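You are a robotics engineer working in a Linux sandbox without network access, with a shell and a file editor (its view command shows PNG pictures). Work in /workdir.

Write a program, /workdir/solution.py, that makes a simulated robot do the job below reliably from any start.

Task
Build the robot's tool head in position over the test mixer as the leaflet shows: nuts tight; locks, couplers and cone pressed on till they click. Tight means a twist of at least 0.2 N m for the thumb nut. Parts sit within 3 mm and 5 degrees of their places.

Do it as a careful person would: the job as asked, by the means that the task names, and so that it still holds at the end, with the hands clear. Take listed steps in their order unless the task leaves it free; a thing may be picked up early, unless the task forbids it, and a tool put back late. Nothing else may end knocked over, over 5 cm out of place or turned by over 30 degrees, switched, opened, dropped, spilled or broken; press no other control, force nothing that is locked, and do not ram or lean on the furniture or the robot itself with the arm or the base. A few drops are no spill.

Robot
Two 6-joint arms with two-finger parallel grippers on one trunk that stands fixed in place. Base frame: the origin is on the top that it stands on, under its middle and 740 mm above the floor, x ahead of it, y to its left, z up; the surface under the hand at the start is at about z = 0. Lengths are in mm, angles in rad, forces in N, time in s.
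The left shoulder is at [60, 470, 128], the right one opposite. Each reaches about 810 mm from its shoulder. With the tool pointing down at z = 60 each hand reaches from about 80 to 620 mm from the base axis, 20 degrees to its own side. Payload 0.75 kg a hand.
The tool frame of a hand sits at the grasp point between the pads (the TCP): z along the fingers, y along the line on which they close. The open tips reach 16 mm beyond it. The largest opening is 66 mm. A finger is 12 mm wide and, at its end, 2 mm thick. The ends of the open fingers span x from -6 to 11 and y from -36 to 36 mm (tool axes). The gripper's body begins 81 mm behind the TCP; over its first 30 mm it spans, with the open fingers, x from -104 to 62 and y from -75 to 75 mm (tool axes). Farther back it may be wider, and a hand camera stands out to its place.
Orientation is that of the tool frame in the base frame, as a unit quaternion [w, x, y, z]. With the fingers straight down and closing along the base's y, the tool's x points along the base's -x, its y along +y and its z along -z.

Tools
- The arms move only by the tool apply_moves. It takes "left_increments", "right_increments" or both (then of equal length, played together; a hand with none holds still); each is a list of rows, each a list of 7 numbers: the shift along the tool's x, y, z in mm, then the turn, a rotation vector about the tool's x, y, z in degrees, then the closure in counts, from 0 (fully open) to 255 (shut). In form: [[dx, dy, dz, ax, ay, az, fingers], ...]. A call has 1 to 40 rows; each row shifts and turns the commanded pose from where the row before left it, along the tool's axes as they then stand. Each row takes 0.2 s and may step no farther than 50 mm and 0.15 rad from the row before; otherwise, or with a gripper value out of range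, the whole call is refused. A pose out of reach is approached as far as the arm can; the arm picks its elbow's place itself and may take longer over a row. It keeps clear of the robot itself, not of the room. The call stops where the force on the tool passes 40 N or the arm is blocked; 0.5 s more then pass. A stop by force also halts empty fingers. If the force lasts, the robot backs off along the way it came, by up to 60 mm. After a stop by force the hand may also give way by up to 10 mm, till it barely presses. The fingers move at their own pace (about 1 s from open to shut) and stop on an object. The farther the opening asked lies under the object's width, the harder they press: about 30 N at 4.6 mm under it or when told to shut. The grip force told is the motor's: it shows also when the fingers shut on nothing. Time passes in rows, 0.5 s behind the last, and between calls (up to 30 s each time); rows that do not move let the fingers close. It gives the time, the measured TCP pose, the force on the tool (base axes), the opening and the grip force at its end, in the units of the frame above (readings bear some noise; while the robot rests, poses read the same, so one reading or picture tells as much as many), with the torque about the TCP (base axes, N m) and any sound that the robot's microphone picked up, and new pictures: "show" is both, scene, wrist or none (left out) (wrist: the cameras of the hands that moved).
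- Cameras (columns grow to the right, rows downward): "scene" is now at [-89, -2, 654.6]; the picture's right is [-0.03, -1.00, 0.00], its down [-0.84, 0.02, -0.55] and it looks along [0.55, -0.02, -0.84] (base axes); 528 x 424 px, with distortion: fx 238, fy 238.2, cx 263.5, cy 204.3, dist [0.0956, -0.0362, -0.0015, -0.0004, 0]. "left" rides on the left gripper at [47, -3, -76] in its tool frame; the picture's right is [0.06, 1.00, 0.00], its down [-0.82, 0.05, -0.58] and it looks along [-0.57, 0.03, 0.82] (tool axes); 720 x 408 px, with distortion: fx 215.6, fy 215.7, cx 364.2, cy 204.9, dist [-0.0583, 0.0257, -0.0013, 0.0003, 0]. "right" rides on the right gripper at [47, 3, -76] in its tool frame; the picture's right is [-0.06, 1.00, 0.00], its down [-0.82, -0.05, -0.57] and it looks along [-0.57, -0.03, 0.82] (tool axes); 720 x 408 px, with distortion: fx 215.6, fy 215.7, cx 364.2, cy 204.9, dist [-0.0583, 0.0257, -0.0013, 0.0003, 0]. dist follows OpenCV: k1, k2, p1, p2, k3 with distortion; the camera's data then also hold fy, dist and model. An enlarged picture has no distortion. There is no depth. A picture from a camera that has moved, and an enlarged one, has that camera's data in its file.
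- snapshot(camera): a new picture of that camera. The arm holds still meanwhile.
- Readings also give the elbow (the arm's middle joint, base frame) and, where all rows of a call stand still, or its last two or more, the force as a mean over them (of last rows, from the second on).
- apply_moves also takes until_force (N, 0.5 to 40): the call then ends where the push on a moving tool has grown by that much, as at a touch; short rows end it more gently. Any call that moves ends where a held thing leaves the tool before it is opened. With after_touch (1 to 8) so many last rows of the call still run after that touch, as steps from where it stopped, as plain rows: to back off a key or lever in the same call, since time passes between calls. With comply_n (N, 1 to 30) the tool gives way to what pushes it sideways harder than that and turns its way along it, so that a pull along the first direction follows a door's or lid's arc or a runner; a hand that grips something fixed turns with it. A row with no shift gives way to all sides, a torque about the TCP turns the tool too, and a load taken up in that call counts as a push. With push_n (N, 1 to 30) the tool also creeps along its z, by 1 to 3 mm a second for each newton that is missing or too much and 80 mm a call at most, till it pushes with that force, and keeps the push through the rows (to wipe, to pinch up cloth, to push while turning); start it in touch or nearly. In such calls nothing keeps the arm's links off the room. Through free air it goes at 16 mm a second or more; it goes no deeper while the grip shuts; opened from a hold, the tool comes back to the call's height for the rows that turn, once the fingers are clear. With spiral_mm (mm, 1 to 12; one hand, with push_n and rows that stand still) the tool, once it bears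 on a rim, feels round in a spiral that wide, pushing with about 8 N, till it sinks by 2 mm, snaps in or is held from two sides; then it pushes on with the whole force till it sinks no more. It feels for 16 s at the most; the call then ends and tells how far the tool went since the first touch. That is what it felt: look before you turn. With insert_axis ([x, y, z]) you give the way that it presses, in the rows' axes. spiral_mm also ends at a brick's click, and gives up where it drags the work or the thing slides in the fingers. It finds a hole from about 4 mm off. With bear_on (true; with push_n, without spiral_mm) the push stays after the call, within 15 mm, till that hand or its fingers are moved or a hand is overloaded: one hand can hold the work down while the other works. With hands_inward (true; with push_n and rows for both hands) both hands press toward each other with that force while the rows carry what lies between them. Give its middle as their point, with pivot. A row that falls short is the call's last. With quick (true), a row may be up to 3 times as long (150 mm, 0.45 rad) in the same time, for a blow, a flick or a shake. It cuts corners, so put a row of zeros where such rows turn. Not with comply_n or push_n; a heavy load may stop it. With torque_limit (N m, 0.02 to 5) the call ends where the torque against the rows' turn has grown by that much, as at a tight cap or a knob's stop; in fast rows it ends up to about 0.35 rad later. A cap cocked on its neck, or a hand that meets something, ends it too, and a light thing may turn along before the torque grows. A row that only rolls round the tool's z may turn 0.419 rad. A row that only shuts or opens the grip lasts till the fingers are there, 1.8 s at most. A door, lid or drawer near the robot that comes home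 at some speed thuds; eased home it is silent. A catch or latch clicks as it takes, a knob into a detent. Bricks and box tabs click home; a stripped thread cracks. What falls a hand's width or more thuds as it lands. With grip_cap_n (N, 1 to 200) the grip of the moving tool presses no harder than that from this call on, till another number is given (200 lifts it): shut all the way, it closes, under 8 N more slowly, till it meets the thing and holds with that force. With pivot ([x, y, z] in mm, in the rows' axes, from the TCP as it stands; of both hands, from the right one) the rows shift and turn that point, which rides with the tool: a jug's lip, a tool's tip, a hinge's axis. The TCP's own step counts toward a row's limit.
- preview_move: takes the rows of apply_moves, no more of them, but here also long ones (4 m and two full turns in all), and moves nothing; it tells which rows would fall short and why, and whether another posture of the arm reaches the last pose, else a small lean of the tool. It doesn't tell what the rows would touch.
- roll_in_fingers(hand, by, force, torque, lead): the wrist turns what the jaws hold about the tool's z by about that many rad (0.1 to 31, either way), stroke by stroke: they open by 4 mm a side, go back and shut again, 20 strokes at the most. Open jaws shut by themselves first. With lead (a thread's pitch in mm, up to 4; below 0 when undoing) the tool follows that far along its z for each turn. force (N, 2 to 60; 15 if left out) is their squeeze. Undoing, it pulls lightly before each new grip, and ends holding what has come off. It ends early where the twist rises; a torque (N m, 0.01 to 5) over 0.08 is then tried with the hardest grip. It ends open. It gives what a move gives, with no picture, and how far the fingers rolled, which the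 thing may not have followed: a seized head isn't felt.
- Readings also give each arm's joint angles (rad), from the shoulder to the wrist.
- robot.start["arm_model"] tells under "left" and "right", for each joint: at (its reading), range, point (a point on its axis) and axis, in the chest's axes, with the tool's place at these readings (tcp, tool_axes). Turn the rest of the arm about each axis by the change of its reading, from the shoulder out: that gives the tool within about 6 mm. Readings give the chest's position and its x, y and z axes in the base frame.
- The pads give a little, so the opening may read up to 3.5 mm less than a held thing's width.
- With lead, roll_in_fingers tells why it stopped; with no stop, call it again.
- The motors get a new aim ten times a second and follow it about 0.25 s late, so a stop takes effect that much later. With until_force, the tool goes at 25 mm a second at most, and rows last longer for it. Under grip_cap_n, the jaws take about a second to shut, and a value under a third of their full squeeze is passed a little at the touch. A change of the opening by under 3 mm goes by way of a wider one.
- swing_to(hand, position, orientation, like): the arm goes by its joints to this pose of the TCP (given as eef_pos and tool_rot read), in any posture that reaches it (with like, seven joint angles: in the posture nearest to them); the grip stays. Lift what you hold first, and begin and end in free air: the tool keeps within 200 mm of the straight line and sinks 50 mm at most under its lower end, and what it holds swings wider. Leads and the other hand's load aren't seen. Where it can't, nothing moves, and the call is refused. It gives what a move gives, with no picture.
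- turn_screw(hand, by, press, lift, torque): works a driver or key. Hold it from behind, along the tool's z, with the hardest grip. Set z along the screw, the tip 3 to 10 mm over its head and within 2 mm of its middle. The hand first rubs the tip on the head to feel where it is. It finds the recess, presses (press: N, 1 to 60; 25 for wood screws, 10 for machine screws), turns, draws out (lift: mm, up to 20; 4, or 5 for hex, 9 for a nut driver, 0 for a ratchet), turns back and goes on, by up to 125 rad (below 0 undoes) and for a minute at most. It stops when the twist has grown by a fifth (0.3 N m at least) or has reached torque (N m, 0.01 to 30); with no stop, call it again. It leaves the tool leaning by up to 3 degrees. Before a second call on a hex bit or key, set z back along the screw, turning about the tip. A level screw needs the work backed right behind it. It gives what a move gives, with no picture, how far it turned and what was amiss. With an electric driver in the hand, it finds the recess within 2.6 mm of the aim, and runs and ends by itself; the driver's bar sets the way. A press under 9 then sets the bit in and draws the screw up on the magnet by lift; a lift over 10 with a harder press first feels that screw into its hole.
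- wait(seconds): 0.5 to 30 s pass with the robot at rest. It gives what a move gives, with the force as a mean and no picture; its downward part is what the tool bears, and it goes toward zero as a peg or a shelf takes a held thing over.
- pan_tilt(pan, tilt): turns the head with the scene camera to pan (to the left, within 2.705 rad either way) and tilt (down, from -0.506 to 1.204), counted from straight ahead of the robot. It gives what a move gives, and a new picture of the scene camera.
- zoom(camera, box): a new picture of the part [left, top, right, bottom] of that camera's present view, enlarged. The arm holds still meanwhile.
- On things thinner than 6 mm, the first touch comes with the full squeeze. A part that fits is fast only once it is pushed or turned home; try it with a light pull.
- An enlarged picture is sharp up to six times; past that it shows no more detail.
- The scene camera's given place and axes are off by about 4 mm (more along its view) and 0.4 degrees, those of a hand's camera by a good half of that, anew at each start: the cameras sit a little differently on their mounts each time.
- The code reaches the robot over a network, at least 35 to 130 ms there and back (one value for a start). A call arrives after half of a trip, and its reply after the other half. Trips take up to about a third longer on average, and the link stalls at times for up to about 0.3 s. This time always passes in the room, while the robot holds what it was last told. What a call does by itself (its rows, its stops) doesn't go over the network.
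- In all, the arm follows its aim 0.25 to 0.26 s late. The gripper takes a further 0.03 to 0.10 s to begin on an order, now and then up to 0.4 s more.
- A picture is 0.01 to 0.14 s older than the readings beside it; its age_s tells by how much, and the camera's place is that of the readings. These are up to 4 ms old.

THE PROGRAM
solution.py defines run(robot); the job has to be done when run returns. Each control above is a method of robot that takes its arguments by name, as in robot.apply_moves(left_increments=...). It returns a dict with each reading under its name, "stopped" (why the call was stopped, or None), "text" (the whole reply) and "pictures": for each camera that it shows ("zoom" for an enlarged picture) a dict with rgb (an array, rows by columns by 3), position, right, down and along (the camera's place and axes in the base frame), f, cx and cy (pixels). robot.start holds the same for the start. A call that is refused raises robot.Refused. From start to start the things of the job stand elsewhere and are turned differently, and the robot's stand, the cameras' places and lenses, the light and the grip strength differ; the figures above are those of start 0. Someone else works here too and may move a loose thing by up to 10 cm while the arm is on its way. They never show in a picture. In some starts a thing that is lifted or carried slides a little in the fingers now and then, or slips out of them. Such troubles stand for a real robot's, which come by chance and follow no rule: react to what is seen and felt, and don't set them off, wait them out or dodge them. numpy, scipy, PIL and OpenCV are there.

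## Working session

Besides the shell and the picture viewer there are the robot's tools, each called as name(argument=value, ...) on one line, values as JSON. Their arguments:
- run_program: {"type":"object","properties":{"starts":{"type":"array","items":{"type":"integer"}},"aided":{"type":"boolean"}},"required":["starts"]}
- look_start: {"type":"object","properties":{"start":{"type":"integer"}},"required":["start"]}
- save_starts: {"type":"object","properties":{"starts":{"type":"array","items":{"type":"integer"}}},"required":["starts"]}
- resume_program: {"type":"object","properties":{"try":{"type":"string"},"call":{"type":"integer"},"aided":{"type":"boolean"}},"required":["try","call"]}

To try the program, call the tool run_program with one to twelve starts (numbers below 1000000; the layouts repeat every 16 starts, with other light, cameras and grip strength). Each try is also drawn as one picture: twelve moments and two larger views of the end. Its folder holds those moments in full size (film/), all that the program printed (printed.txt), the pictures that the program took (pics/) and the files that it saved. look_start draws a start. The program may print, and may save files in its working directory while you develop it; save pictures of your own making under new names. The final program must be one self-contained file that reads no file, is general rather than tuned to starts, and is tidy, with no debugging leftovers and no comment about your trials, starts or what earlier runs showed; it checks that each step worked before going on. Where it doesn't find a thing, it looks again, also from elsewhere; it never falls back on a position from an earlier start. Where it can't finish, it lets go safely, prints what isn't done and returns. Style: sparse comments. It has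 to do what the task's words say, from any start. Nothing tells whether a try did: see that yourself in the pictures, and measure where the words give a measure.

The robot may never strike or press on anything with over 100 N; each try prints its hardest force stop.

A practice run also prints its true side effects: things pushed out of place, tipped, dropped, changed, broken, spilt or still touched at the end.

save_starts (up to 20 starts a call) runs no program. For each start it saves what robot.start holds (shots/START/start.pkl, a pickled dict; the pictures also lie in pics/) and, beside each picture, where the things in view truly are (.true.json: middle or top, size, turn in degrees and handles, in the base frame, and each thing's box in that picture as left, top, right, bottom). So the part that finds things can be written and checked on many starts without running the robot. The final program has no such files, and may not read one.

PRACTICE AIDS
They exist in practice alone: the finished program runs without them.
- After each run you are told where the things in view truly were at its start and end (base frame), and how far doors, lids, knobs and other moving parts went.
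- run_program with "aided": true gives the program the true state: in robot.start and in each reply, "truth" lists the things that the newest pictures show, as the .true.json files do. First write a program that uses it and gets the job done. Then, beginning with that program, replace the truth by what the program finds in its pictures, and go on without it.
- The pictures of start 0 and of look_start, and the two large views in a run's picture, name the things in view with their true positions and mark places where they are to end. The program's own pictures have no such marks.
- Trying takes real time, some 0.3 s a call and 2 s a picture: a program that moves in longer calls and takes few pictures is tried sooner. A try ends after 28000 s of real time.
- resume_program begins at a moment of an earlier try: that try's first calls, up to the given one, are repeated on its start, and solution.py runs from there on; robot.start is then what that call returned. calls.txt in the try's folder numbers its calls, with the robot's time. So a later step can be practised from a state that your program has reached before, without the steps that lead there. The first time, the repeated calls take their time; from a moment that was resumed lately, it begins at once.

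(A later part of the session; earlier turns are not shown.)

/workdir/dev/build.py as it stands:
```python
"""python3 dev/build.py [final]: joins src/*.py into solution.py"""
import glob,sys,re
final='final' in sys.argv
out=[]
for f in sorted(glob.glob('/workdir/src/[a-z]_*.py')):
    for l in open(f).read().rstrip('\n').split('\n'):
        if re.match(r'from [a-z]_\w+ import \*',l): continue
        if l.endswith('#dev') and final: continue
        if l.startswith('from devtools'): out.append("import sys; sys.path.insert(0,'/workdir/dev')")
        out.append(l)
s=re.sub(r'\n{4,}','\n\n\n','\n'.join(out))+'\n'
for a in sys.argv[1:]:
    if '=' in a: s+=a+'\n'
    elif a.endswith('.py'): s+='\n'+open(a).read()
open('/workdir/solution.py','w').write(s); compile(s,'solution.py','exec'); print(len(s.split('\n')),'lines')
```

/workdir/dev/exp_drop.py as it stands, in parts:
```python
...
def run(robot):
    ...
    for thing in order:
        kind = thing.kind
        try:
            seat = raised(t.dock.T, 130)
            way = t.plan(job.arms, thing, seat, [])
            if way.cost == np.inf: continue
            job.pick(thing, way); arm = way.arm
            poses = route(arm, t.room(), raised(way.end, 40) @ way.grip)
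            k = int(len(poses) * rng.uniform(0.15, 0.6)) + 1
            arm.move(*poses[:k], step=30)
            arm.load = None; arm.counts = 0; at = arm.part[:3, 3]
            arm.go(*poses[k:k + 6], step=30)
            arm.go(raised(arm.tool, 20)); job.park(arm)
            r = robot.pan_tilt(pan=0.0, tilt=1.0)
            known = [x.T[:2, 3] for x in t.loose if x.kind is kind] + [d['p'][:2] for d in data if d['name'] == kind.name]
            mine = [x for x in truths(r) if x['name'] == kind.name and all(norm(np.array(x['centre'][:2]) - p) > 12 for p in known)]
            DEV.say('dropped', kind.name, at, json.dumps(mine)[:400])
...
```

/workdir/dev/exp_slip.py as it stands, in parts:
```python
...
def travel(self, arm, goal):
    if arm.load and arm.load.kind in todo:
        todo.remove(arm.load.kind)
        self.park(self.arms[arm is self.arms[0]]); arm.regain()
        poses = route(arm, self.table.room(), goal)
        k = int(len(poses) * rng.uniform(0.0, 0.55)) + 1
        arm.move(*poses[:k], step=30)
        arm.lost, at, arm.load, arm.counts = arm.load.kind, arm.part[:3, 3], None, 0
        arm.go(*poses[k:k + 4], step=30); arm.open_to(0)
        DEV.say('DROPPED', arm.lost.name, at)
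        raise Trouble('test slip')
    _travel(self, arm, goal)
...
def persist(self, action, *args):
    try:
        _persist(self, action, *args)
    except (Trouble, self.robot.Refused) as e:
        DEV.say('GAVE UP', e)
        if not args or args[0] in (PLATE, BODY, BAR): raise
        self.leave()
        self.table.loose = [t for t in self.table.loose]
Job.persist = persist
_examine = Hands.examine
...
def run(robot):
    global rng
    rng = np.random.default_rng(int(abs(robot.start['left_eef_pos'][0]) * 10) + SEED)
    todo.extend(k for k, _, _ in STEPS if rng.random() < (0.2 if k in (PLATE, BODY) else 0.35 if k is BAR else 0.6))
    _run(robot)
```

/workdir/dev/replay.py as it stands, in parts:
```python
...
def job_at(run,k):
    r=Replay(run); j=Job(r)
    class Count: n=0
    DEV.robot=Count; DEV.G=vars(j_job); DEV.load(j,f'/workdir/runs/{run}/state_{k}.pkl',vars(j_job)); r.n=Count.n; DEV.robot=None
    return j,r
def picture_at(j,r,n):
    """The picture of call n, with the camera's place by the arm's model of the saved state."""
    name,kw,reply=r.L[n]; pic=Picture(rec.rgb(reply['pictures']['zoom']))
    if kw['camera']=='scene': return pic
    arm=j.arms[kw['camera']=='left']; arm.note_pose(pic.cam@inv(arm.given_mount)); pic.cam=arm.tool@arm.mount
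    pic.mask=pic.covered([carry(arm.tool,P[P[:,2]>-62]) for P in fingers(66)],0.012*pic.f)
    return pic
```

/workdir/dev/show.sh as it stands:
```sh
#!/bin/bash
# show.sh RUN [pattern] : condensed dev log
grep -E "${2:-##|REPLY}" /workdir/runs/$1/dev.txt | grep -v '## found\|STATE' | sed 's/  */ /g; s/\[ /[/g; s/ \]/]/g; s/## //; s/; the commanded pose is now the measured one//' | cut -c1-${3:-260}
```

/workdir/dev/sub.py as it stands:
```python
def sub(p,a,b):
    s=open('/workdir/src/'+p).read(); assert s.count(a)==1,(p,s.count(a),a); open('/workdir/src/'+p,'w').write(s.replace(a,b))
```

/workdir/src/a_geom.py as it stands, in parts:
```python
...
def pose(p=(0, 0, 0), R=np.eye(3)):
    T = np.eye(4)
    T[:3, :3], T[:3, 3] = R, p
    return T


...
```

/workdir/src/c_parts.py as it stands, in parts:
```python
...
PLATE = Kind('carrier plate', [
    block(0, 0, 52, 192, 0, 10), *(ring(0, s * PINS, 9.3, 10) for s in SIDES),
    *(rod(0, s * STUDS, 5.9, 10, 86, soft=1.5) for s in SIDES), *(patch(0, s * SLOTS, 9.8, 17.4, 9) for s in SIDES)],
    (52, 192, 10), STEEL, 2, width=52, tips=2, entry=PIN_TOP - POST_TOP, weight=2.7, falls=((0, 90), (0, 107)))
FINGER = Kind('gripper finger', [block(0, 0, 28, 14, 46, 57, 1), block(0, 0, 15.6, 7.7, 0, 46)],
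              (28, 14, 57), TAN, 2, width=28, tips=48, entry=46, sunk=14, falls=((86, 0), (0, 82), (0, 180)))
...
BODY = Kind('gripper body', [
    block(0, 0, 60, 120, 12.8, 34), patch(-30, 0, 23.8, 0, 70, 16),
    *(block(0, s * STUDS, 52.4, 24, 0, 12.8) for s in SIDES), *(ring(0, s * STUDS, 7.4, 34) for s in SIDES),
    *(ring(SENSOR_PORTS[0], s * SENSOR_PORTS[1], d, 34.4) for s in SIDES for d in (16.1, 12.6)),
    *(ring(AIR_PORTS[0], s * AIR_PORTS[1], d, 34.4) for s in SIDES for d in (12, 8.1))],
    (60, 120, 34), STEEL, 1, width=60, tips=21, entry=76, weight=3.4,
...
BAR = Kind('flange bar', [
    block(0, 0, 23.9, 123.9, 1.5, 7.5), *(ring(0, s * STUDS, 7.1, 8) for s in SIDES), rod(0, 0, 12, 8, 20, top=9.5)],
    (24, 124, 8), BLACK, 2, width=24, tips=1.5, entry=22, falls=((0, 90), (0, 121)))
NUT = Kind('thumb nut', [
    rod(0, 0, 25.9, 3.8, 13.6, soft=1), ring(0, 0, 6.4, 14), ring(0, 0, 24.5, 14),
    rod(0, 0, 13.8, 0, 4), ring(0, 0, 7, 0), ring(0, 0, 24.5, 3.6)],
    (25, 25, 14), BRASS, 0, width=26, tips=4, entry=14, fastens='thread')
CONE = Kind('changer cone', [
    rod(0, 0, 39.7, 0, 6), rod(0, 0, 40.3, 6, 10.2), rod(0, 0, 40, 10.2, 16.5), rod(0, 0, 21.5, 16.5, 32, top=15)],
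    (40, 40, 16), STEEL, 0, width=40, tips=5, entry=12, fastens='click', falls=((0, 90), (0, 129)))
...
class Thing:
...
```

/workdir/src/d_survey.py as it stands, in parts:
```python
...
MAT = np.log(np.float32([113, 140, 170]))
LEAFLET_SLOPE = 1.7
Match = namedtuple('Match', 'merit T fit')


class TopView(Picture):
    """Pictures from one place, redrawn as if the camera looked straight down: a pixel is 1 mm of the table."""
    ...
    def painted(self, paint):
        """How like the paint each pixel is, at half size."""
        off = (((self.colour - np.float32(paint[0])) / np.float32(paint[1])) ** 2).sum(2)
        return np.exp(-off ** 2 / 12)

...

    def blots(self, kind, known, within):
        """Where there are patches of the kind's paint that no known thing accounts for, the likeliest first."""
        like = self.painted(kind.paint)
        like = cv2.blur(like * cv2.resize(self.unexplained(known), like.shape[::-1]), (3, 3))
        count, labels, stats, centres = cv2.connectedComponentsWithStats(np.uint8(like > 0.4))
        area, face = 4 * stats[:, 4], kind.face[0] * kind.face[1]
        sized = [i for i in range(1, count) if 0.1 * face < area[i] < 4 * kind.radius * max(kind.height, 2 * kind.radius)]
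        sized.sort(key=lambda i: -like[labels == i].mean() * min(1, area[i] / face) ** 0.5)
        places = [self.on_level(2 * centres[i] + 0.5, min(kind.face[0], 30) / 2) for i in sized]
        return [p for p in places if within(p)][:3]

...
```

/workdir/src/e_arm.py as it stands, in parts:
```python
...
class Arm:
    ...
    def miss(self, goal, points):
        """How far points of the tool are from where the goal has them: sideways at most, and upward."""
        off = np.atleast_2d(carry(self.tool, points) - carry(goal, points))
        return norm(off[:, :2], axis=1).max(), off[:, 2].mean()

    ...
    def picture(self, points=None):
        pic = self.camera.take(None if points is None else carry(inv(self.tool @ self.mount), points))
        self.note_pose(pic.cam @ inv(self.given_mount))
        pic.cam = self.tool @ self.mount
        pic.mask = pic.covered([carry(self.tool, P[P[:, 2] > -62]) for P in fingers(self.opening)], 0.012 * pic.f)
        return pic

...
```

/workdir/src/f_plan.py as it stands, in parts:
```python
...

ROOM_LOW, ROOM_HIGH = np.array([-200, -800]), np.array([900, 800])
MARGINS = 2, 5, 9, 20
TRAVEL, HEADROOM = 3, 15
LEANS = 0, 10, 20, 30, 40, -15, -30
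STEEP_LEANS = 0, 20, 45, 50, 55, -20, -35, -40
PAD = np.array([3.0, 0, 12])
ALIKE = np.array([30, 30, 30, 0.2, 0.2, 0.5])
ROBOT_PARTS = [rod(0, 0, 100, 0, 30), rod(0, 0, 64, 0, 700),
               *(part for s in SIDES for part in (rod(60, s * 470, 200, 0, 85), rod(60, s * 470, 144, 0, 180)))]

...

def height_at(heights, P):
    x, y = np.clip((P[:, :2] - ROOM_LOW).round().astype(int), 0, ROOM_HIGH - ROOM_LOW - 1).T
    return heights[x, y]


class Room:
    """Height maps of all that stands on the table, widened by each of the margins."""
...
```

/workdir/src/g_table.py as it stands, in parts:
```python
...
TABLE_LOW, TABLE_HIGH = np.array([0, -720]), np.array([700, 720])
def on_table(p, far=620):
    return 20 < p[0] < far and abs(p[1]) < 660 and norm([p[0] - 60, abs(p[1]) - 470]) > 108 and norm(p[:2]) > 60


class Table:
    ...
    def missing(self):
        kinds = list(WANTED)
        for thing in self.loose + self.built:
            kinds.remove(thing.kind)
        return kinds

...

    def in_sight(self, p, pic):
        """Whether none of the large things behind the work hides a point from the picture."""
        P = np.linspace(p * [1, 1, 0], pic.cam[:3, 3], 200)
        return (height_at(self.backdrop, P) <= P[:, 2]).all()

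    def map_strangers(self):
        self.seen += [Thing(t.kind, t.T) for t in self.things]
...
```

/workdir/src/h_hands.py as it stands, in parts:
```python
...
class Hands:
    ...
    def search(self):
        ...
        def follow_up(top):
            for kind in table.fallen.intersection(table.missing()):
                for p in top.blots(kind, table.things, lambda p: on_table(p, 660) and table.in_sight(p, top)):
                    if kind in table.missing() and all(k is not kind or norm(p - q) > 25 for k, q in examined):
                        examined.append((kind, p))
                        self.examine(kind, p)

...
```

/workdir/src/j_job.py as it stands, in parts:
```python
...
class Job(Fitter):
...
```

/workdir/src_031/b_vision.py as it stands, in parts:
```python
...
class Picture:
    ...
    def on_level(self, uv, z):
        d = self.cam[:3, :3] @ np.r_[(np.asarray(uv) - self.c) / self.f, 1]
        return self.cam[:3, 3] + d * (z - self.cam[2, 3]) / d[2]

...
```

```bash
cd /workdir; PYTHONPATH=dev python3 - <<'E'
from sub import sub
sub('f_plan.py','''def height_at(heights, P):
    x, y = np.clip((P[:, :2] - ROOM_LOW).round().astype(int), 0, ROOM_HIGH - ROOM_LOW - 1).T
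    return heights[x, y]


''','')
sub('f_plan.py',"ROOM_LOW, ROOM_HIGH = np.array([-200, -800]), np.array([900, 800])\n","")
sub('d_survey.py',"LEAFLET_SLOPE = 1.7\nMatch = namedtuple('Match', 'merit T fit')\n","""ROOM_LOW, ROOM_HIGH = np.array([-200, -800]), np.array([900, 800])
LEAFLET_SLOPE = 1.7
Match = namedtuple('Match', 'merit T fit')


def height_at(heights, P):
    at = np.clip((P[..., :2] - ROOM_LOW).round().astype(int), 0, ROOM_HIGH - ROOM_LOW - 1)
    return heights[at[..., 0], at[..., 1]]
""")
sub('d_survey.py','''    def blots(self, kind, known, within):
        """Where there are patches of the kind's paint that no known thing accounts for, the likeliest first."""
        like = self.painted(kind.paint)
''','''    def blots(self, kind, known, backdrop, within):
        """Where there are patches of the kind's paint that nothing known accounts for, the likeliest first."""
        like = self.painted(kind.paint)
        table = 2 * np.dstack(np.indices(like.shape)) + self.low
        for z in range(0, 270, 15):
            like[height_at(backdrop, table + (self.cam[:2, 3] - table) * z / self.f) > z] = 0
''')
sub('g_table.py','''    def in_sight(self, p, pic):
        """Whether none of the large things behind the work hides a point from the picture."""
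        P = np.linspace(p * [1, 1, 0], pic.cam[:3, 3], 200)
        return (height_at(self.backdrop, P) <= P[:, 2]).all()

''','')
sub('h_hands.py',"top.blots(kind, table.things, lambda p: on_table(p, 660) and table.in_sight(p, top)):","top.blots(kind, table.things, table.backdrop, lambda p: on_table(p, 660)):")
E
cd dev; export MALLOC_TRIM_THRESHOLD_=1000000000 MALLOC_MMAP_THRESHOLD_=1000000000; cat > t14.py <<'E'
from replay import *
DEV.log=lambda *a: None
for run,k,kind,n0 in (('035_start2',10,CONE,816),('035_start0',2,FINGER,119),('035_start0',9,NUT,1231)):
    j,r=job_at(run,k); t=j.table
    n=next(n for n in range(n0,n0+30) if r.L[n][0]=='pan_tilt')
    top=TopView([picture_at(j,r,n+i) for i in range(1,5)],ROOM_LOW,ROOM_HIGH)
    t.loose=[x for x in t.loose if x.kind is not kind or kind is FINGER and x.T[1,3]>-260]
    t0=time.time(); print(run,kind.name,top.blots(kind,t.things,t.backdrop,lambda p:on_table(p,660)),time.time()-t0)
    for m in range(n+5,min(n+140,len(r.L))):
        if r.L[m][0]=='zoom' and r.L[m][1]['camera']!='scene' and r.L[m][1]['box'][2]-r.L[m][1]['box'][0]>700:
            pic=picture_at(j,r,m); p=pic.cam[:3,3]+[0,0,0]; p=pic.on_level(pic.c,0)
            tv=TopView([pic],np.maximum(p[:2]-240,TABLE_LOW),np.minimum(p[:2]+220,TABLE_HIGH))
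            print('  ',m,np.round(tv.blots(kind,t.things,t.backdrop,lambda p:on_table(p,660)))[...,:2].tolist(),end='')
    print()
E
python3 t14.py
```

```text
035_start2 changer cone [array([ 501. , -352.6,   15. ])] 0.26906561851501465
   849 [[251.0, -189.0], [340.0, -296.0], [502.0, -351.0]]
035_start0 gripper finger [array([ 283.1, -308.6,   14. ])] 0.2837214469909668
   150 []   154 []   164 []   183 [[283.0, -295.0], [196.0, -25.0]]   185 []   188 []   197 []   199 []   209 []   220 [[201.0, -43.0]]   239 [[256.0, -327.0]]
035_start0 thumb nut [array([ 321.9, -499.1,   12.5]), array([ 168.2, -401.8,   12.5]), array([ 209.7, -356.2,   12.5])] 0.28236985206604004
   1244 []   1254 []   1264 []   1266 [[198.0, -29.0], [209.0, -359.0], [289.0, -296.0]]   1275 [[322.0, -502.0]]   1278 []   1280 []   1282 []   1285 []   1296 [[200.0, -39.0]]   1307 [[405.0, -48.0], [201.0, -37.0]]   1329 []   1339 []   1349 []   1351 [[198.0, -30.0], [210.0, -359.0], [290.0, -296.0]]   1360 []   1363 []   1365 []   1367 []   1370 []
```

```bash
cd /workdir; python3 - <<'E'
p='dev/exp_slip.py'; s=open(p).read()
s=s.replace("rng.uniform(0.0, 0.55)","rng.uniform(0.15, 0.6)")
s=s.replace("        if not args or args[0] in (PLATE, BODY, BAR): raise\n","        if not args or args[0] in (PLATE, BODY, BAR) or self.gave: raise\n        self.gave = 1\n        if args[0] in self.table.missing(): self.table.built += [Thing(args[0], pose((0, 0, -500)))] * self.table.missing().count(args[0])\n        for t in self.table.built: t.fast = True\n")
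s=s.replace("Job.persist = persist","Job.persist = persist; Job.gave = 0")
s=s.replace("(0.2 if k in (PLATE, BODY) else 0.35 if k is BAR else 0.6)","(0.25 if k in (PLATE, BODY) else 0.4)")
s=s.replace("        self.table.loose = [t for t in self.table.loose]\n","")
s=s.replace("if args[0] in self.table.missing(): self.table.built += [Thing(args[0], pose((0, 0, -500)))] * self.table.missing().count(args[0])\n        for t in self.table.built: t.fast = True\n","lost = args[0]; miss = self.table.missing\n        self.table.missing = lambda: [k for k in miss() if k is not lost]\n")
open(p,'w').write(s)
E
cat dev/exp_slip.py | sed -n 15,32p; python3 dev/build.py SEED=2 ATTEMPTS=4 dev/exp_slip.py
```

```text
Hands.travel = travel
Fitter.screw = lambda self, nut: True
def persist(self, action, *args):
    try:
        _persist(self, action, *args)
    except (Trouble, self.robot.Refused) as e:
        DEV.say('GAVE UP', e)
        if not args or args[0] in (PLATE, BODY, BAR) or self.gave: raise
        self.gave = 1
        lost = args[0]; miss = self.table.missing
        self.table.missing = lambda: [k for k in miss() if k is not lost]
        self.leave()
Job.persist = persist; Job.gave = 0
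_examine = Hands.examine
def examine(self, kind, point):
    _examine(self, kind, point)
    for side in ('left', 'right')[::1 if point[1] > 0 else -1][:1]:
        tr = self.robot.snapshot(camera=side).get('truth') or []
2090 lines
```

run_program(starts=[1,3,4,5,7,10,12], aided=true)

```text
start 1: the program ran to its end; ended at 1093 s after 518 calls; force stops 0; side effects: none; picture: runs/036_start1/film.png
truly, at the start (base frame, mm): setting vial middle [181.0, 67.0, 31.0], turned -97.0 degrees; carrier plate middle [355.0, 135.0, 43.0], turned -92.0 degrees; gripper finger middle [265.0, -285.0, 35.0], turned -90.0 degrees; gripper finger middle [265.0, -340.0, 35.0], turned -90.0 degrees; gripper body middle [159.0, 186.0, 17.0], turned -82.0 degrees; finger sensor middle [325.0, -285.0, 23.0], turned -90.0 degrees; spacer sleeve middle [243.0, 325.0, 10.0], turned -66.0 degrees; finger sensor middle [325.0, -340.0, 23.0], turned -90.0 degrees; spacer sleeve middle [428.0, 238.0, 10.0], turned -54.0 degrees; flange bar middle [455.0, 41.0, 10.0], turned -92.0 degrees; air coupler middle [265.0, -405.0, 26.0], turned -90.0 degrees; thumb nut middle [177.0, -397.0, 7.0], turned -119.0 degrees; dock lock middle [410.0, -296.0, 9.0], turned -89.0 degrees; air coupler middle [325.0, -405.0, 26.0], turned -90.0 degrees; thumb nut middle [218.0, -533.0, 7.0], turned -87.0 degrees; dock lock middle [425.0, -217.0, 9.0], turned -100.0 degrees
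truly, at the end (base frame, mm): setting vial middle [289.0, -101.0, 47.0], turned 87.0 degrees; carrier plate middle [289.0, -100.0, 137.0], turned -90.0 degrees; gripper finger middle [265.0, -285.0, 35.0], turned -90.0 degrees; gripper finger middle [277.0, -225.0, 11.0], turned -116.0 degrees; gripper body middle [290.0, -100.0, 121.0], turned -90.0 degrees; finger sensor middle [336.0, -241.0, 7.0], turned -78.0 degrees; spacer sleeve middle [243.0, 325.0, 10.0], turned -66.0 degrees; finger sensor middle [325.0, -340.0, 23.0], turned -90.0 degrees; spacer sleeve middle [428.0, 238.0, 10.0], turned -54.0 degrees; flange bar middle [455.0, 41.0, 10.0], turned -92.0 degrees; air coupler middle [265.0, -405.0, 26.0], turned -90.0 degrees; thumb nut middle [177.0, -397.0, 7.0], turned -119.0 degrees; dock lock middle [290.0, -182.0, 113.0], turned -43.0 degrees; air coupler middle [325.0, -405.0, 26.0], turned -90.0 degrees; thumb nut middle [218.0, -533.0, 7.0], turned -87.0 degrees; dock lock middle [290.0, -18.0, 113.0], turned -124.0 degrees
Stopped because no hand gets at the finger sensor. Not mounted or not fast: 2 gripper finger, 2 finger sensor, 2 air coupler, 2 spacer sleeve, 1 flange bar, 2 thumb nut, 1 changer cone

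start 3: the program ran to its end; ended at 1592 s after 669 calls; force stops 1, the hardest at 40 N; side effects: none; picture: runs/036_start3/film.png
truly, at the start (base frame, mm): setting vial middle [240.0, 61.0, 31.0], turned -91.0 degrees; carrier plate middle [325.0, 120.0, 43.0], turned -81.0 degrees; gripper finger middle [265.0, -285.0, 35.0], turned -90.0 degrees; gripper finger middle [265.0, -340.0, 35.0], turned -90.0 degrees; gripper body middle [141.0, 107.0, 17.0], turned -77.0 degrees; finger sensor middle [325.0, -285.0, 23.0], turned -90.0 degrees; spacer sleeve middle [225.0, 192.0, 10.0], turned -98.0 degrees; finger sensor middle [325.0, -340.0, 23.0], turned -90.0 degrees; spacer sleeve middle [242.0, 273.0, 10.0], turned -121.0 degrees; flange bar middle [497.0, 56.0, 10.0], turned -128.0 degrees; air coupler middle [265.0, -405.0, 26.0], turned -90.0 degrees; thumb nut middle [171.0, -398.0, 7.0], turned -116.0 degrees; dock lock middle [436.0, -196.0, 9.0], turned -55.0 degrees; air coupler middle [325.0, -405.0, 26.0], turned -90.0 degrees; thumb nut middle [205.0, -453.0, 7.0], turned -57.0 degrees; dock lock middle [438.0, -295.0, 9.0], turned -73.0 degrees
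truly, at the end (base frame, mm): setting vial middle [289.0, -100.0, 47.0], turned 68.0 degrees; carrier plate middle [289.0, -100.0, 137.0], turned -90.0 degrees; gripper finger middle [290.0, -76.0, 87.0], turned 90.0 degrees; gripper finger middle [289.0, -124.0, 87.0], turned -90.0 degrees; gripper body middle [289.0, -101.0, 121.0], turned -90.0 degrees; finger sensor middle [310.0, -122.0, 141.0], turned -62.0 degrees; spacer sleeve middle [236.0, 192.0, 8.0], turned -81.0 degrees; finger sensor middle [310.0, -81.0, 141.0], turned -11.0 degrees; spacer sleeve middle [289.0, -53.0, 148.0], turned -106.0 degrees; flange bar middle [298.0, -99.0, 149.0], turned 164.0 degrees; air coupler middle [267.0, -121.0, 144.0], turned -10.0 degrees; thumb nut middle [171.0, -398.0, 7.0], turned -116.0 degrees; dock lock middle [290.0, -182.0, 113.0], turned -11.0 degrees; air coupler middle [267.0, -81.0, 144.0], turned -41.0 degrees; thumb nut middle [205.0, -453.0, 7.0], turned -57.0 degrees; dock lock middle [290.0, -18.0, 113.0], turned -43.0 degrees
Stopped because no flange bar is to be seen. Not mounted or not fast: 1 spacer sleeve, 1 flange bar, 2 thumb nut, 1 changer cone

start 4: the program ran to its end; ended at 1105 s after 566 calls; force stops 0; side effects: none; picture: runs/036_start4/film.png
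truly, at the start (base frame, mm): setting vial middle [321.0, 17.0, 31.0], turned -113.0 degrees; carrier plate middle [304.0, 197.0, 43.0], turned -94.0 degrees; gripper finger middle [215.0, -235.0, 35.0], turned -90.0 degrees; gripper finger middle [215.0, -290.0, 35.0], turned -90.0 degrees; gripper body middle [117.0, 188.0, 17.0], turned -107.0 degrees; finger sensor middle [275.0, -235.0, 23.0], turned -90.0 degrees; spacer sleeve middle [177.0, 315.0, 10.0], turned -100.0 degrees; finger sensor middle [275.0, -290.0, 23.0], turned -90.0 degrees; spacer sleeve middle [226.0, 392.0, 10.0], turned -93.0 degrees; flange bar middle [411.0, 82.0, 10.0], turned -76.0 degrees; air coupler middle [215.0, -355.0, 26.0], turned -90.0 degrees; thumb nut middle [76.0, -334.0, 7.0], turned -58.0 degrees; dock lock middle [350.0, -121.0, 9.0], turned -110.0 degrees; air coupler middle [275.0, -355.0, 26.0], turned -90.0 degrees; thumb nut middle [262.0, -449.0, 7.0], turned -129.0 degrees; dock lock middle [327.0, -300.0, 9.0], turned -69.0 degrees
truly, at the end (base frame, mm): setting vial middle [240.0, -51.0, 47.0], turned -92.0 degrees; carrier plate middle [240.0, -51.0, 137.0], turned 90.0 degrees; gripper finger middle [240.0, -74.0, 87.0], turned -90.0 degrees; gripper finger middle [240.0, -27.0, 87.0], turned -90.0 degrees; gripper body middle [240.0, -51.0, 121.0], turned -90.0 degrees; finger sensor middle [275.0, -235.0, 23.0], turned -90.0 degrees; spacer sleeve middle [240.0, -3.0, 148.0], turned -130.0 degrees; finger sensor middle [298.0, -111.0, 17.0], turned 4.0 degrees; spacer sleeve middle [240.0, -99.0, 148.0], turned -140.0 degrees; flange bar middle [240.0, -51.0, 168.0], turned -91.0 degrees; air coupler middle [219.0, -71.0, 144.0], turned -45.0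 degrees; thumb nut middle [76.0, -334.0, 7.0], turned -58.0 degrees; dock lock middle [240.0, -132.0, 113.0], turned -50.0 degrees; air coupler middle [219.0, -31.0, 144.0], turned -60.0 degrees; thumb nut middle [248.0, -195.0, 7.0], turned 74.0 degrees; dock lock middle [240.0, 32.0, 113.0], turned 22.0 degrees
Stopped because no hand gets at the thumb nut. Not mounted or not fast: 2 finger sensor, 2 thumb nut, 1 changer cone

start 5: the program ran to its end; ended at 1725 s after 830 calls; force stops 0; side effects: none; picture: runs/036_start5/film.png
truly, at the start (base frame, mm): setting vial middle [378.0, -53.0, 31.0], turned -74.0 degrees; carrier plate middle [341.0, 95.0, 43.0], turned -105.0 degrees; gripper finger middle [265.0, -335.0, 35.0], turned -90.0 degrees; gripper finger middle [265.0, -390.0, 35.0], turned -90.0 degrees; gripper body middle [209.0, 151.0, 17.0], turned -79.0 degrees; finger sensor middle [325.0, -335.0, 23.0], turned -90.0 degrees; spacer sleeve middle [365.0, 303.0, 10.0], turned -125.0 degrees; finger sensor middle [325.0, -390.0, 23.0], turned -90.0 degrees; spacer sleeve middle [449.0, 204.0, 10.0], turned -89.0 degrees; flange bar middle [505.0, 110.0, 10.0], turned -65.0 degrees; air coupler middle [265.0, -455.0, 26.0], turned -90.0 degrees; thumb nut middle [244.0, -542.0, 7.0], turned -82.0 degrees; dock lock middle [339.0, -269.0, 9.0], turned -116.0 degrees; air coupler middle [325.0, -455.0, 26.0], turned -90.0 degrees; thumb nut middle [398.0, -582.0, 7.0], turned -67.0 degrees; dock lock middle [381.0, -291.0, 9.0], turned -104.0 degrees
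truly, at the end (base frame, mm): setting vial middle [291.0, -150.0, 47.0], turned -58.0 degrees; carrier plate middle [290.0, -150.0, 137.0], turned -90.0 degrees; gripper body middle [291.0, -150.0, 121.0], turned -90.0 degrees; finger sensor middle [313.0, -170.0, 141.0], turned -75.0 degrees; finger sensor middle [313.0, -129.0, 141.0], turned 15.0 degrees; spacer sleeve middle [291.0, -198.0, 148.0], turned 170.0 degrees; flange bar middle [291.0, -150.0, 168.0], turned -90.0 degrees; air coupler middle [270.0, -170.0, 144.0], turned 1.0 degrees; thumb nut middle [290.0, -102.0, 179.0], turned 69.0 degrees; dock lock middle [290.0, -232.0, 113.0], turned -161.0 degrees; air coupler middle [269.0, -130.0, 144.0], turned -37.0 degrees; thumb nut middle [290.0, -198.0, 179.0], turned 38.0 degrees; dock lock middle [290.0, -68.0, 113.0], turned -29.0 degrees; changer cone middle [291.0, -150.0, 182.0], turned -107.0 degrees; tool head leaflet middle [614.0, -440.0, 133.0], turned -103.0 degrees

start 7: the program ran to its end; ended at 1366 s after 721 calls; force stops 1, the hardest at 42 N; side effects: none; picture: runs/036_start7/film.png
truly, at the start (base frame, mm): setting vial middle [291.0, 47.0, 31.0], turned -90.0 degrees; carrier plate middle [327.0, 185.0, 43.0], turned -94.0 degrees; gripper finger middle [265.0, -285.0, 35.0], turned -90.0 degrees; gripper finger middle [265.0, -340.0, 35.0], turned -90.0 degrees; gripper body middle [120.0, 49.0, 17.0], turned -109.0 degrees; finger sensor middle [325.0, -285.0, 23.0], turned -90.0 degrees; spacer sleeve middle [232.0, 251.0, 10.0], turned -112.0 degrees; finger sensor middle [325.0, -340.0, 23.0], turned -90.0 degrees; spacer sleeve middle [418.0, 309.0, 10.0], turned -74.0 degrees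; flange bar middle [424.0, 20.0, 10.0], turned -87.0 degrees; air coupler middle [265.0, -405.0, 26.0], turned -90.0 degrees; thumb nut middle [215.0, -441.0, 7.0], turned -128.0 degrees; dock lock middle [402.0, -268.0, 9.0], turned -51.0 degrees; air coupler middle [325.0, -405.0, 26.0], turned -90.0 degrees; thumb nut middle [356.0, -555.0, 7.0], turned -93.0 degrees; dock lock middle [415.0, -343.0, 9.0], turned -62.0 degrees
truly, at the end (base frame, mm): setting vial middle [291.0, -100.0, 47.0], turned -90.0 degrees; carrier plate middle [291.0, -101.0, 137.0], turned -90.0 degrees; gripper finger middle [264.0, -278.0, 38.0], turned -90.0 degrees; gripper finger middle [301.0, -230.0, 6.0], turned -169.0 degrees; gripper body middle [291.0, -101.0, 121.0], turned -90.0 degrees; finger sensor middle [313.0, -121.0, 141.0], turned -59.0 degrees; spacer sleeve middle [291.0, -149.0, 148.0], turned -127.0 degrees; finger sensor middle [313.0, -81.0, 141.0], turned 0.0 degrees; spacer sleeve middle [291.0, -53.0, 148.0], turned -38.0 degrees; flange bar middle [291.0, -101.0, 168.0], turned -90.0 degrees; air coupler middle [270.0, -121.0, 144.0], turned -14.0 degrees; thumb nut middle [290.0, -149.0, 179.0], turned -78.0 degrees; dock lock middle [290.0, -182.0, 113.0], turned 9.0 degrees; air coupler middle [269.0, -81.0, 144.0], turned -44.0 degrees; thumb nut middle [291.0, -53.0, 179.0], turned -17.0 degrees; dock lock middle [290.0, -18.0, 113.0], turned -28.0 degrees

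start 10: the program ran to its end; ended at 1583 s after 803 calls; force stops 0; side effects: none; picture: runs/036_start10/film.png
truly, at the start (base frame, mm): setting vial middle [198.0, 48.0, 31.0], turned -77.0 degrees; carrier plate middle [348.0, 183.0, 43.0], turned -89.0 degrees; gripper finger middle [265.0, -285.0, 35.0], turned -90.0 degrees; gripper finger middle [265.0, -340.0, 35.0], turned -90.0 degrees; gripper body middle [258.0, 195.0, 17.0], turned -73.0 degrees; finger sensor middle [325.0, -285.0, 23.0], turned -90.0 degrees; spacer sleeve middle [192.0, 339.0, 10.0], turned -116.0 degrees; finger sensor middle [325.0, -340.0, 23.0], turned -90.0 degrees; spacer sleeve middle [442.0, 232.0, 10.0], turned -79.0 degrees; flange bar middle [465.0, 129.0, 10.0], turned -104.0 degrees; air coupler middle [265.0, -405.0, 26.0], turned -90.0 degrees; thumb nut middle [194.0, -490.0, 7.0], turned -54.0 degrees; dock lock middle [336.0, -219.0, 9.0], turned -64.0 degrees; air coupler middle [325.0, -405.0, 26.0], turned -90.0 degrees; thumb nut middle [353.0, -486.0, 7.0], turned -109.0 degrees; dock lock middle [457.0, -257.0, 9.0], turned -70.0 degrees
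truly, at the end (base frame, mm): setting vial middle [291.0, -99.0, 47.0], turned -92.0 degrees; carrier plate middle [290.0, -100.0, 137.0], turned -90.0 degrees; gripper finger middle [291.0, -76.0, 87.0], turned 90.0 degrees; gripper finger middle [290.0, -123.0, 87.0], turned -90.0 degrees; gripper body middle [291.0, -99.0, 121.0], turned -90.0 degrees; finger sensor middle [313.0, -119.0, 141.0], turned -60.0 degrees; spacer sleeve middle [291.0, -147.0, 148.0], turned 155.0 degrees; finger sensor middle [313.0, -79.0, 141.0], turned 1.0 degrees; spacer sleeve middle [291.0, -52.0, 148.0], turned -95.0 degrees; flange bar middle [291.0, -99.0, 168.0], turned -90.0 degrees; air coupler middle [270.0, -79.0, 144.0], turned -60.0 degrees; thumb nut middle [290.0, -148.0, 179.0], turned 6.0 degrees; dock lock middle [290.0, -182.0, 113.0], turned -109.0 degrees; air coupler middle [188.0, -378.0, 14.0], turned -72.0 degrees; thumb nut middle [290.0, -52.0, 179.0], turned 52.0 degrees; dock lock middle [290.0, -18.0, 113.0], turned -38.0 degrees

start 12: the program ran to its end; ended at 1148 s after 607 calls; force stops 0; side effects: none; picture: runs/036_start12/film.png
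truly, at the start (base frame, mm): setting vial middle [365.0, -41.0, 31.0], turned -110.0 degrees; carrier plate middle [333.0, 120.0, 43.0], turned -97.0 degrees; gripper finger middle [265.0, -285.0, 35.0], turned -90.0 degrees; gripper finger middle [265.0, -340.0, 35.0], turned -90.0 degrees; gripper body middle [187.0, 177.0, 17.0], turned -52.0 degrees; finger sensor middle [325.0, -285.0, 23.0], turned -90.0 degrees; spacer sleeve middle [139.0, 284.0, 10.0], turned -74.0 degrees; finger sensor middle [325.0, -340.0, 23.0], turned -90.0 degrees; spacer sleeve middle [382.0, 251.0, 10.0], turned -125.0 degrees; flange bar middle [448.0, 74.0, 10.0], turned -62.0 degrees; air coupler middle [265.0, -405.0, 26.0], turned -90.0 degrees; thumb nut middle [195.0, -456.0, 7.0], turned -73.0 degrees; dock lock middle [482.0, -184.0, 9.0], turned -96.0 degrees; air coupler middle [325.0, -405.0, 26.0], turned -90.0 degrees; thumb nut middle [345.0, -530.0, 7.0], turned -57.0 degrees; dock lock middle [410.0, -275.0, 9.0], turned -68.0 degrees
truly, at the end (base frame, mm): setting vial middle [290.0, -99.0, 47.0], turned -64.0 degrees; carrier plate middle [291.0, -99.0, 137.0], turned 90.0 degrees; gripper body middle [291.0, -99.0, 121.0], turned -90.0 degrees; finger sensor middle [325.0, -285.0, 23.0], turned -90.0 degrees; spacer sleeve middle [291.0, -147.0, 148.0], turned -112.0 degrees; finger sensor middle [348.0, -235.0, 7.0], turned -132.0 degrees; spacer sleeve middle [291.0, -52.0, 148.0], turned -125.0 degrees; flange bar middle [291.0, -99.0, 168.0], turned -90.0 degrees; air coupler middle [270.0, -119.0, 144.0], turned -14.0 degrees; thumb nut middle [291.0, -51.0, 179.0], turned -26.0 degrees; dock lock middle [290.0, -182.0, 113.0], turned -29.0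 degrees; air coupler middle [269.0, -79.0, 144.0], turned -43.0 degrees; thumb nut middle [291.0, -147.0, 179.0], turned 17.0 degrees; dock lock middle [290.0, -18.0, 113.0], turned 158.0 degrees; changer cone middle [291.0, -99.0, 182.0], turned 172.0 degrees; tool head leaflet middle [568.0, -477.0, 133.0], turned -84.0 degrees
```

```bash
cd /workdir; for s in 1 3 4 5 7 10 12; do echo == $s; dev/show.sh 036_start$s 'TROUBLE|DROPPED|GAVE|make room|## turn |examined|truth|REPLY.*(blocked|force)' 120 | grep -v 'test slip' | sed 's/examined [a-z]* [a-z]* /ex /; s/\.[0-9]*//g' | awk '{k=$0; sub(/^\[[0-9]*\] /,"",k); k=substr(k,1,9); c[k]++; if(c[k]<=2 || k ~ /DROP|GAVE|turn|TROUB/) print}' | awk '{k=$0; sub(/^\[[0-9]*\] /,"",k); if(k!=p) printf "%s; ", $0; p=k}'; echo; done
```

```text
== 1
[44] TROUBLE the setting vial is not where it was; [67] DROPPED setting vial [152 30 59]; [105] ex [162 -46 15] 87 [153 9 15] [0 -1 0]; [106] truth [148, -25, 16] 87; [106] turn setting vial right 5 [141 -150 15] 87 leans 0 0; [129] ex [109 -148 17] 87 [140 -147 15] [-1 0 0]; [130] truth [103, -150, 16] 87; [130] turn setting vial right 1 [110 -100 0] 0 leans 35 52; [154] ex [109 -98 31] 0 [109 -100 0] [0 -0 1]; [155] truth [103, -103, 31] 0; [193] DROPPED carrier plate [233 109 49]; [207] ex [221 99 15] 0 [220 108 -0] [-0 -0 1]; [208] truth [214, 106, 43] 0; [268] DROPPED gripper finger [278 -263 92]; [282] ex [282 -221 14] 71 [270 -246 1] [0 0 0]; [283] truth [265, -285, 35] 0; [283] truth [277, -225, 11] 72; [283] TROUBLE no hand gets at the gripper finger; [295] GAVE UP no hand gets at the gripper finger; [307] DROPPED dock lock [358 -194 124]; [321] ex [451 -199 9] 90 [437 -192 8] [0 -0 0]; [322] truth [441, -200, 9] 87; [322] turn dock lock right 5 [143 -150 8] 90 leans 20 20;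 [347] ex [135 -150 8] 90 [142 -152 8] [-1 0 0]; [348] truth [127, -155, 9] 87; [348] turn dock lock right 1 [135 -200 0] 0 leans 50 40; [373] ex [135 -200 8] 0 [134 -202 0] [0 0 1]; [374] truth [129, -205, 9] 0; [491] DROPPED finger sensor [349 -230 97]; [505] ex [337 -241 7] 90 [356 -234 7] [-1 -0 -0]; [506] truth [336, -241, 7] 90; [506] TROUBLE no hand gets at the finger sensor; [518] GAVE UP no hand gets at the finger sensor; 
== 3
[44] TROUBLE the setting vial is not where it was; [64] DROPPED setting vial [155 21 57]; [78] ex [190 35 15] 87 [146 -9 15] [0 0 0]; [79] truth [171, 14, 16] 87; [79] make room gripper body [435 -50 0]; [97] turn setting vial left 1 [135 150 0] 0 leans 45 42; [123] ex [134 149 31] 0 [132 152 0] [-0 -0 1]; [124] truth [137, 151, 31] 0; [163] DROPPED carrier plate [225 107 36]; [177] ex [179 109 15] 0 [179 111 0] [-0 -0 1]; [178] truth [184, 111, 43] 0; [500] TROUBLE the spacer sleeve is not where it was; [527] GAVE UP the spacer sleeve is not where it was; [541] DROPPED flange bar [277 -98 212]; [555] ex [296 -52 12]; [556] truth [281, -100, 150] 90; [562] ex [441 -127 12]; [569] ex [295 -149 12]; [570] truth [281, -100, 150] 90; [578] ex [320 -128 12]; [590] ex [329 -70 12]; [601] ex [287 -212 12] 90 [289 -204 12] [-0 -1 -0]; [606] TROUBLE the flange bar is not where it was; [620] ex [295 -51 12]; [627] ex [294 -149 12]; [634] ex [438 -124 12] 90 [345 -98 12] [1 0 -0]; [645] TROUBLE the right hand does not get to its place; [657] REPLY stopped in row 8 (right hand): the force on the tool passed its limit at 40 N (the readings are from after t; [666] ex [330 -97 10]; [667] truth [298, -99, 149] 148; [667] TROUBLE no flange bar is to be seen; [667] GAVE UP no flange bar is to be seen; 
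== 4
[43] TROUBLE the setting vial is not where it was; [62] DROPPED setting vial [336 -60 58]; [74] ex [435 -10 15] 87 [374 -41 15] [0 0 0]; [75] truth [403, -36, 16] 87; [75] turn setting vial right 5 [141 -150 15] 87 leans 20 20; [100] ex [109 -148 17] 87 [140 -143 15] [-1 -0 0]; [101] truth [110, -150, 16] 87; [101] turn setting vial right 1 [135 -150 0] 0 leans 40 47; [127] ex [134 -148 31] 0 [135 -150 0] [-0 -0 1]; [128] truth [135, -156, 31] 0; [343] DROPPED finger sensor [297 -199 100]; [359] ex [298 -106 7] 90 [297 -87 17] [0 -1 -0]; [360] truth [298, -111, 17] 90; [360] TROUBLE no hand gets at the finger sensor; [372] GAVE UP no hand gets at the finger sensor; [538] DROPPED thumb nut [248 -163 152]; [552] ex [246 -186 12] 180 [248 -186 13] [-0 -0 -1]; [553] truth [248, -195, 7] 180; [553] TROUBLE no hand gets at the thumb nut; [566] GAVE UP no hand gets at the thumb nut; 
== 5
[124] DROPPED gripper finger [280 -262 130]; [138] ex [300 -280 14] 0 [280 -261 10] [0 -0 1]; [139] truth [265, -335, 35] 0; [139] truth [278, -257, 39] 0; [254] DROPPED gripper body [185 72 38]; [268] ex [189 66 15] 0 [181 65 0] [0 -0 1]; [269] truth [180, 69, 17] 0; [279] TROUBLE the gripper body slipped from the fingers; [293] ex [189 66 15] 0 [180 65 0] [0 0 1]; [294] truth [179, 70, 17] 0; [402] DROPPED air coupler [215 -329 129]; [416] ex [225 -338 7] 0 [216 -329 0] [0 0 1]; [417] truth [213, -326, 14] 0; [475] DROPPED spacer sleeve [305 101 36]; [489] ex [376 132 9] 90 [367 135 8] [1 0 -0]; [490] truth [377, 139, 8] 90; [490] turn spacer sleeve left 4 [378 382 8] 90 leans 0 0; [514] ex [385 375 8] 90 [376 384 8] [0 -0 0]; [515] truth [365, 303, 10] 0; [515] truth [384, 382, 8] 90; [515] turn spacer sleeve left 1 [110 125 0] 0 leans 40 50; [539] ex [109 123 9] 0 [108 128 0] [0 0 1];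 [540] truth [106, 133, 10] 180; [714] DROPPED changer cone [344 -325 132]; [728] ex [514 -315 15] 129 [527 -312 26] [-0 -0 -0]; [729] truth [513, -311, 16] 128; [729] turn changer cone right 6 [98 -136 20] 90 leans 20 19; [754] ex [109 -124 20] 90 [96 -132 20] [0 0 -0]; [755] turn changer cone left 1 [285 250 0] 0 leans 45 45; [769] TROUBLE the changer cone slipped from the fingers; [784] ex [246 171 15] 0 [245 172 -0] [-0 0 1]; [785] truth [244, 176, 16] 0; 
== 7
[76] TROUBLE the carrier plate slipped from the fingers; [91] ex [327 183 15] 0 [328 184 0] [-0 0 1]; [92] truth [332, 183, 43] 0; [152] DROPPED gripper finger [271 -282 88]; [166] ex [289 -228 14] 86 [326 -223 13] [-1 -0 0]; [167] truth [265, -283, 35] 4; [167] truth [301, -230, 6] 86; [167] TROUBLE no hand gets at the gripper finger; [179] GAVE UP no hand gets at the gripper finger; [204] TROUBLE the dock lock is not where it was; [248] DROPPED gripper body [148 -17 111]; [262] ex [152 -16 15] 0 [146 -17 0] [0 0 1]; [263] truth [147, -18, 17] 0; [401] DROPPED spacer sleeve [384 224 93]; [415] ex [341 213 9] 90 [330 211 8] [1 0 -0]; [416] truth [343, 212, 8] 90; [416] turn spacer sleeve left 1 [110 150 0] 0 leans 45 45; [440] ex [109 149 9] 0 [111 152 0] [0 0 1]; [557] DROPPED thumb nut [334 -382 109]; [571] ex [339 -400 12] 90 [330 -382 32] [-0 -0 -0]; [572] truth [325, -389, 34] 90; [572] turn thumb nut right 6 [141 -150 12] 90 leans 20 20; [583] REPLY stopped in row 17 (right hand): the force on the tool passed its limit at 42 N (the readings are from after ; [583] TROUBLE the right arm was held up: stopped in row 17 (right hand): the force on the tool passed its limit at 42 N ; [598] turn thumb nut right 1 [135 -175 0] 0 leans 50 40; [621] ex [135 -175 6] 0 [136 -175 -0] [0 0 1]; [622] truth [136, -177, 7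] 0; [680] DROPPED changer cone [351 -307 112]; [694] ex [518 -172 15] 0 [515 -171 -0] [0 0 1]; 
== 10
[179] DROPPED dock lock [431 -224 66]; [193] ex [432 -224 9] 0 [431 -224 0] [0 0 1]; [194] truth [434, -228, 9] 0; [253] DROPPED gripper body [230 148 45]; [267] ex [241 150 15] 0 [230 147 -0] [0 0 1]; [268] truth [235, 146, 17] 0; [374] DROPPED air coupler [237 -356 98]; [431] TROUBLE no air coupler is to be seen; [494] GAVE UP no air coupler is to be seen; [623] TROUBLE the thumb nut slipped from the fingers; [638] ex [317 -497 12] 180 [320 -502 13] [-0 0 -1]; [639] truth [321, -507, 7] 180; [639] turn thumb nut right 6 [180 -220 12] 90 leans 45 45; [651] DROPPED thumb nut [194 -375 60]; [666] ex [201 -443 12] 180 [202 -447 13] [0 -0 -1]; [667] truth [194, -490, 7] 0; [667] truth [204, -451, 7] 180; [667] turn thumb nut right 7 [180 -220 12] 90 leans 35 55; [690] ex [185 -223 12] 90 [183 -216 13] [0 -0 -0]; [691] truth [190, -224, 13] 90; [691] turn thumb nut right 2 [135 -175 0] 0 leans 45 45; [714] ex [133 -175 6] 0 [134 -175 -0] [0 0 1]; [715] truth [136, -178, 7] 0; 
== 12
[177] DROPPED dock lock [401 -43 108]; [191] ex [400 -43 9] 0 [400 -45 0] [0 0 1]; [192] truth [404, -52, 9] 0; [252] DROPPED gripper body [167 54 31]; [266] ex [362 640 15]; [274] ex [170 56 15] 0 [161 56 0] [0 0 1]; [275] truth [165, 52, 17] 0; [321] DROPPED finger sensor [352 -233 107]; [335] ex [356 -233 7] 90 [334 -217 7] [0 -0 -0]; [336] truth [325, -285, 23] 0; [336] truth [348, -235, 7] 90; [336] TROUBLE no hand gets at the finger sensor; [348] GAVE UP no hand gets at the finger sensor; [478] DROPPED flange bar [216 113 29]; [492] ex [214 110 12] 0 [217 114 -0] [-0 -0 1]; [493] truth [221, 109, 10] 0; 
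```

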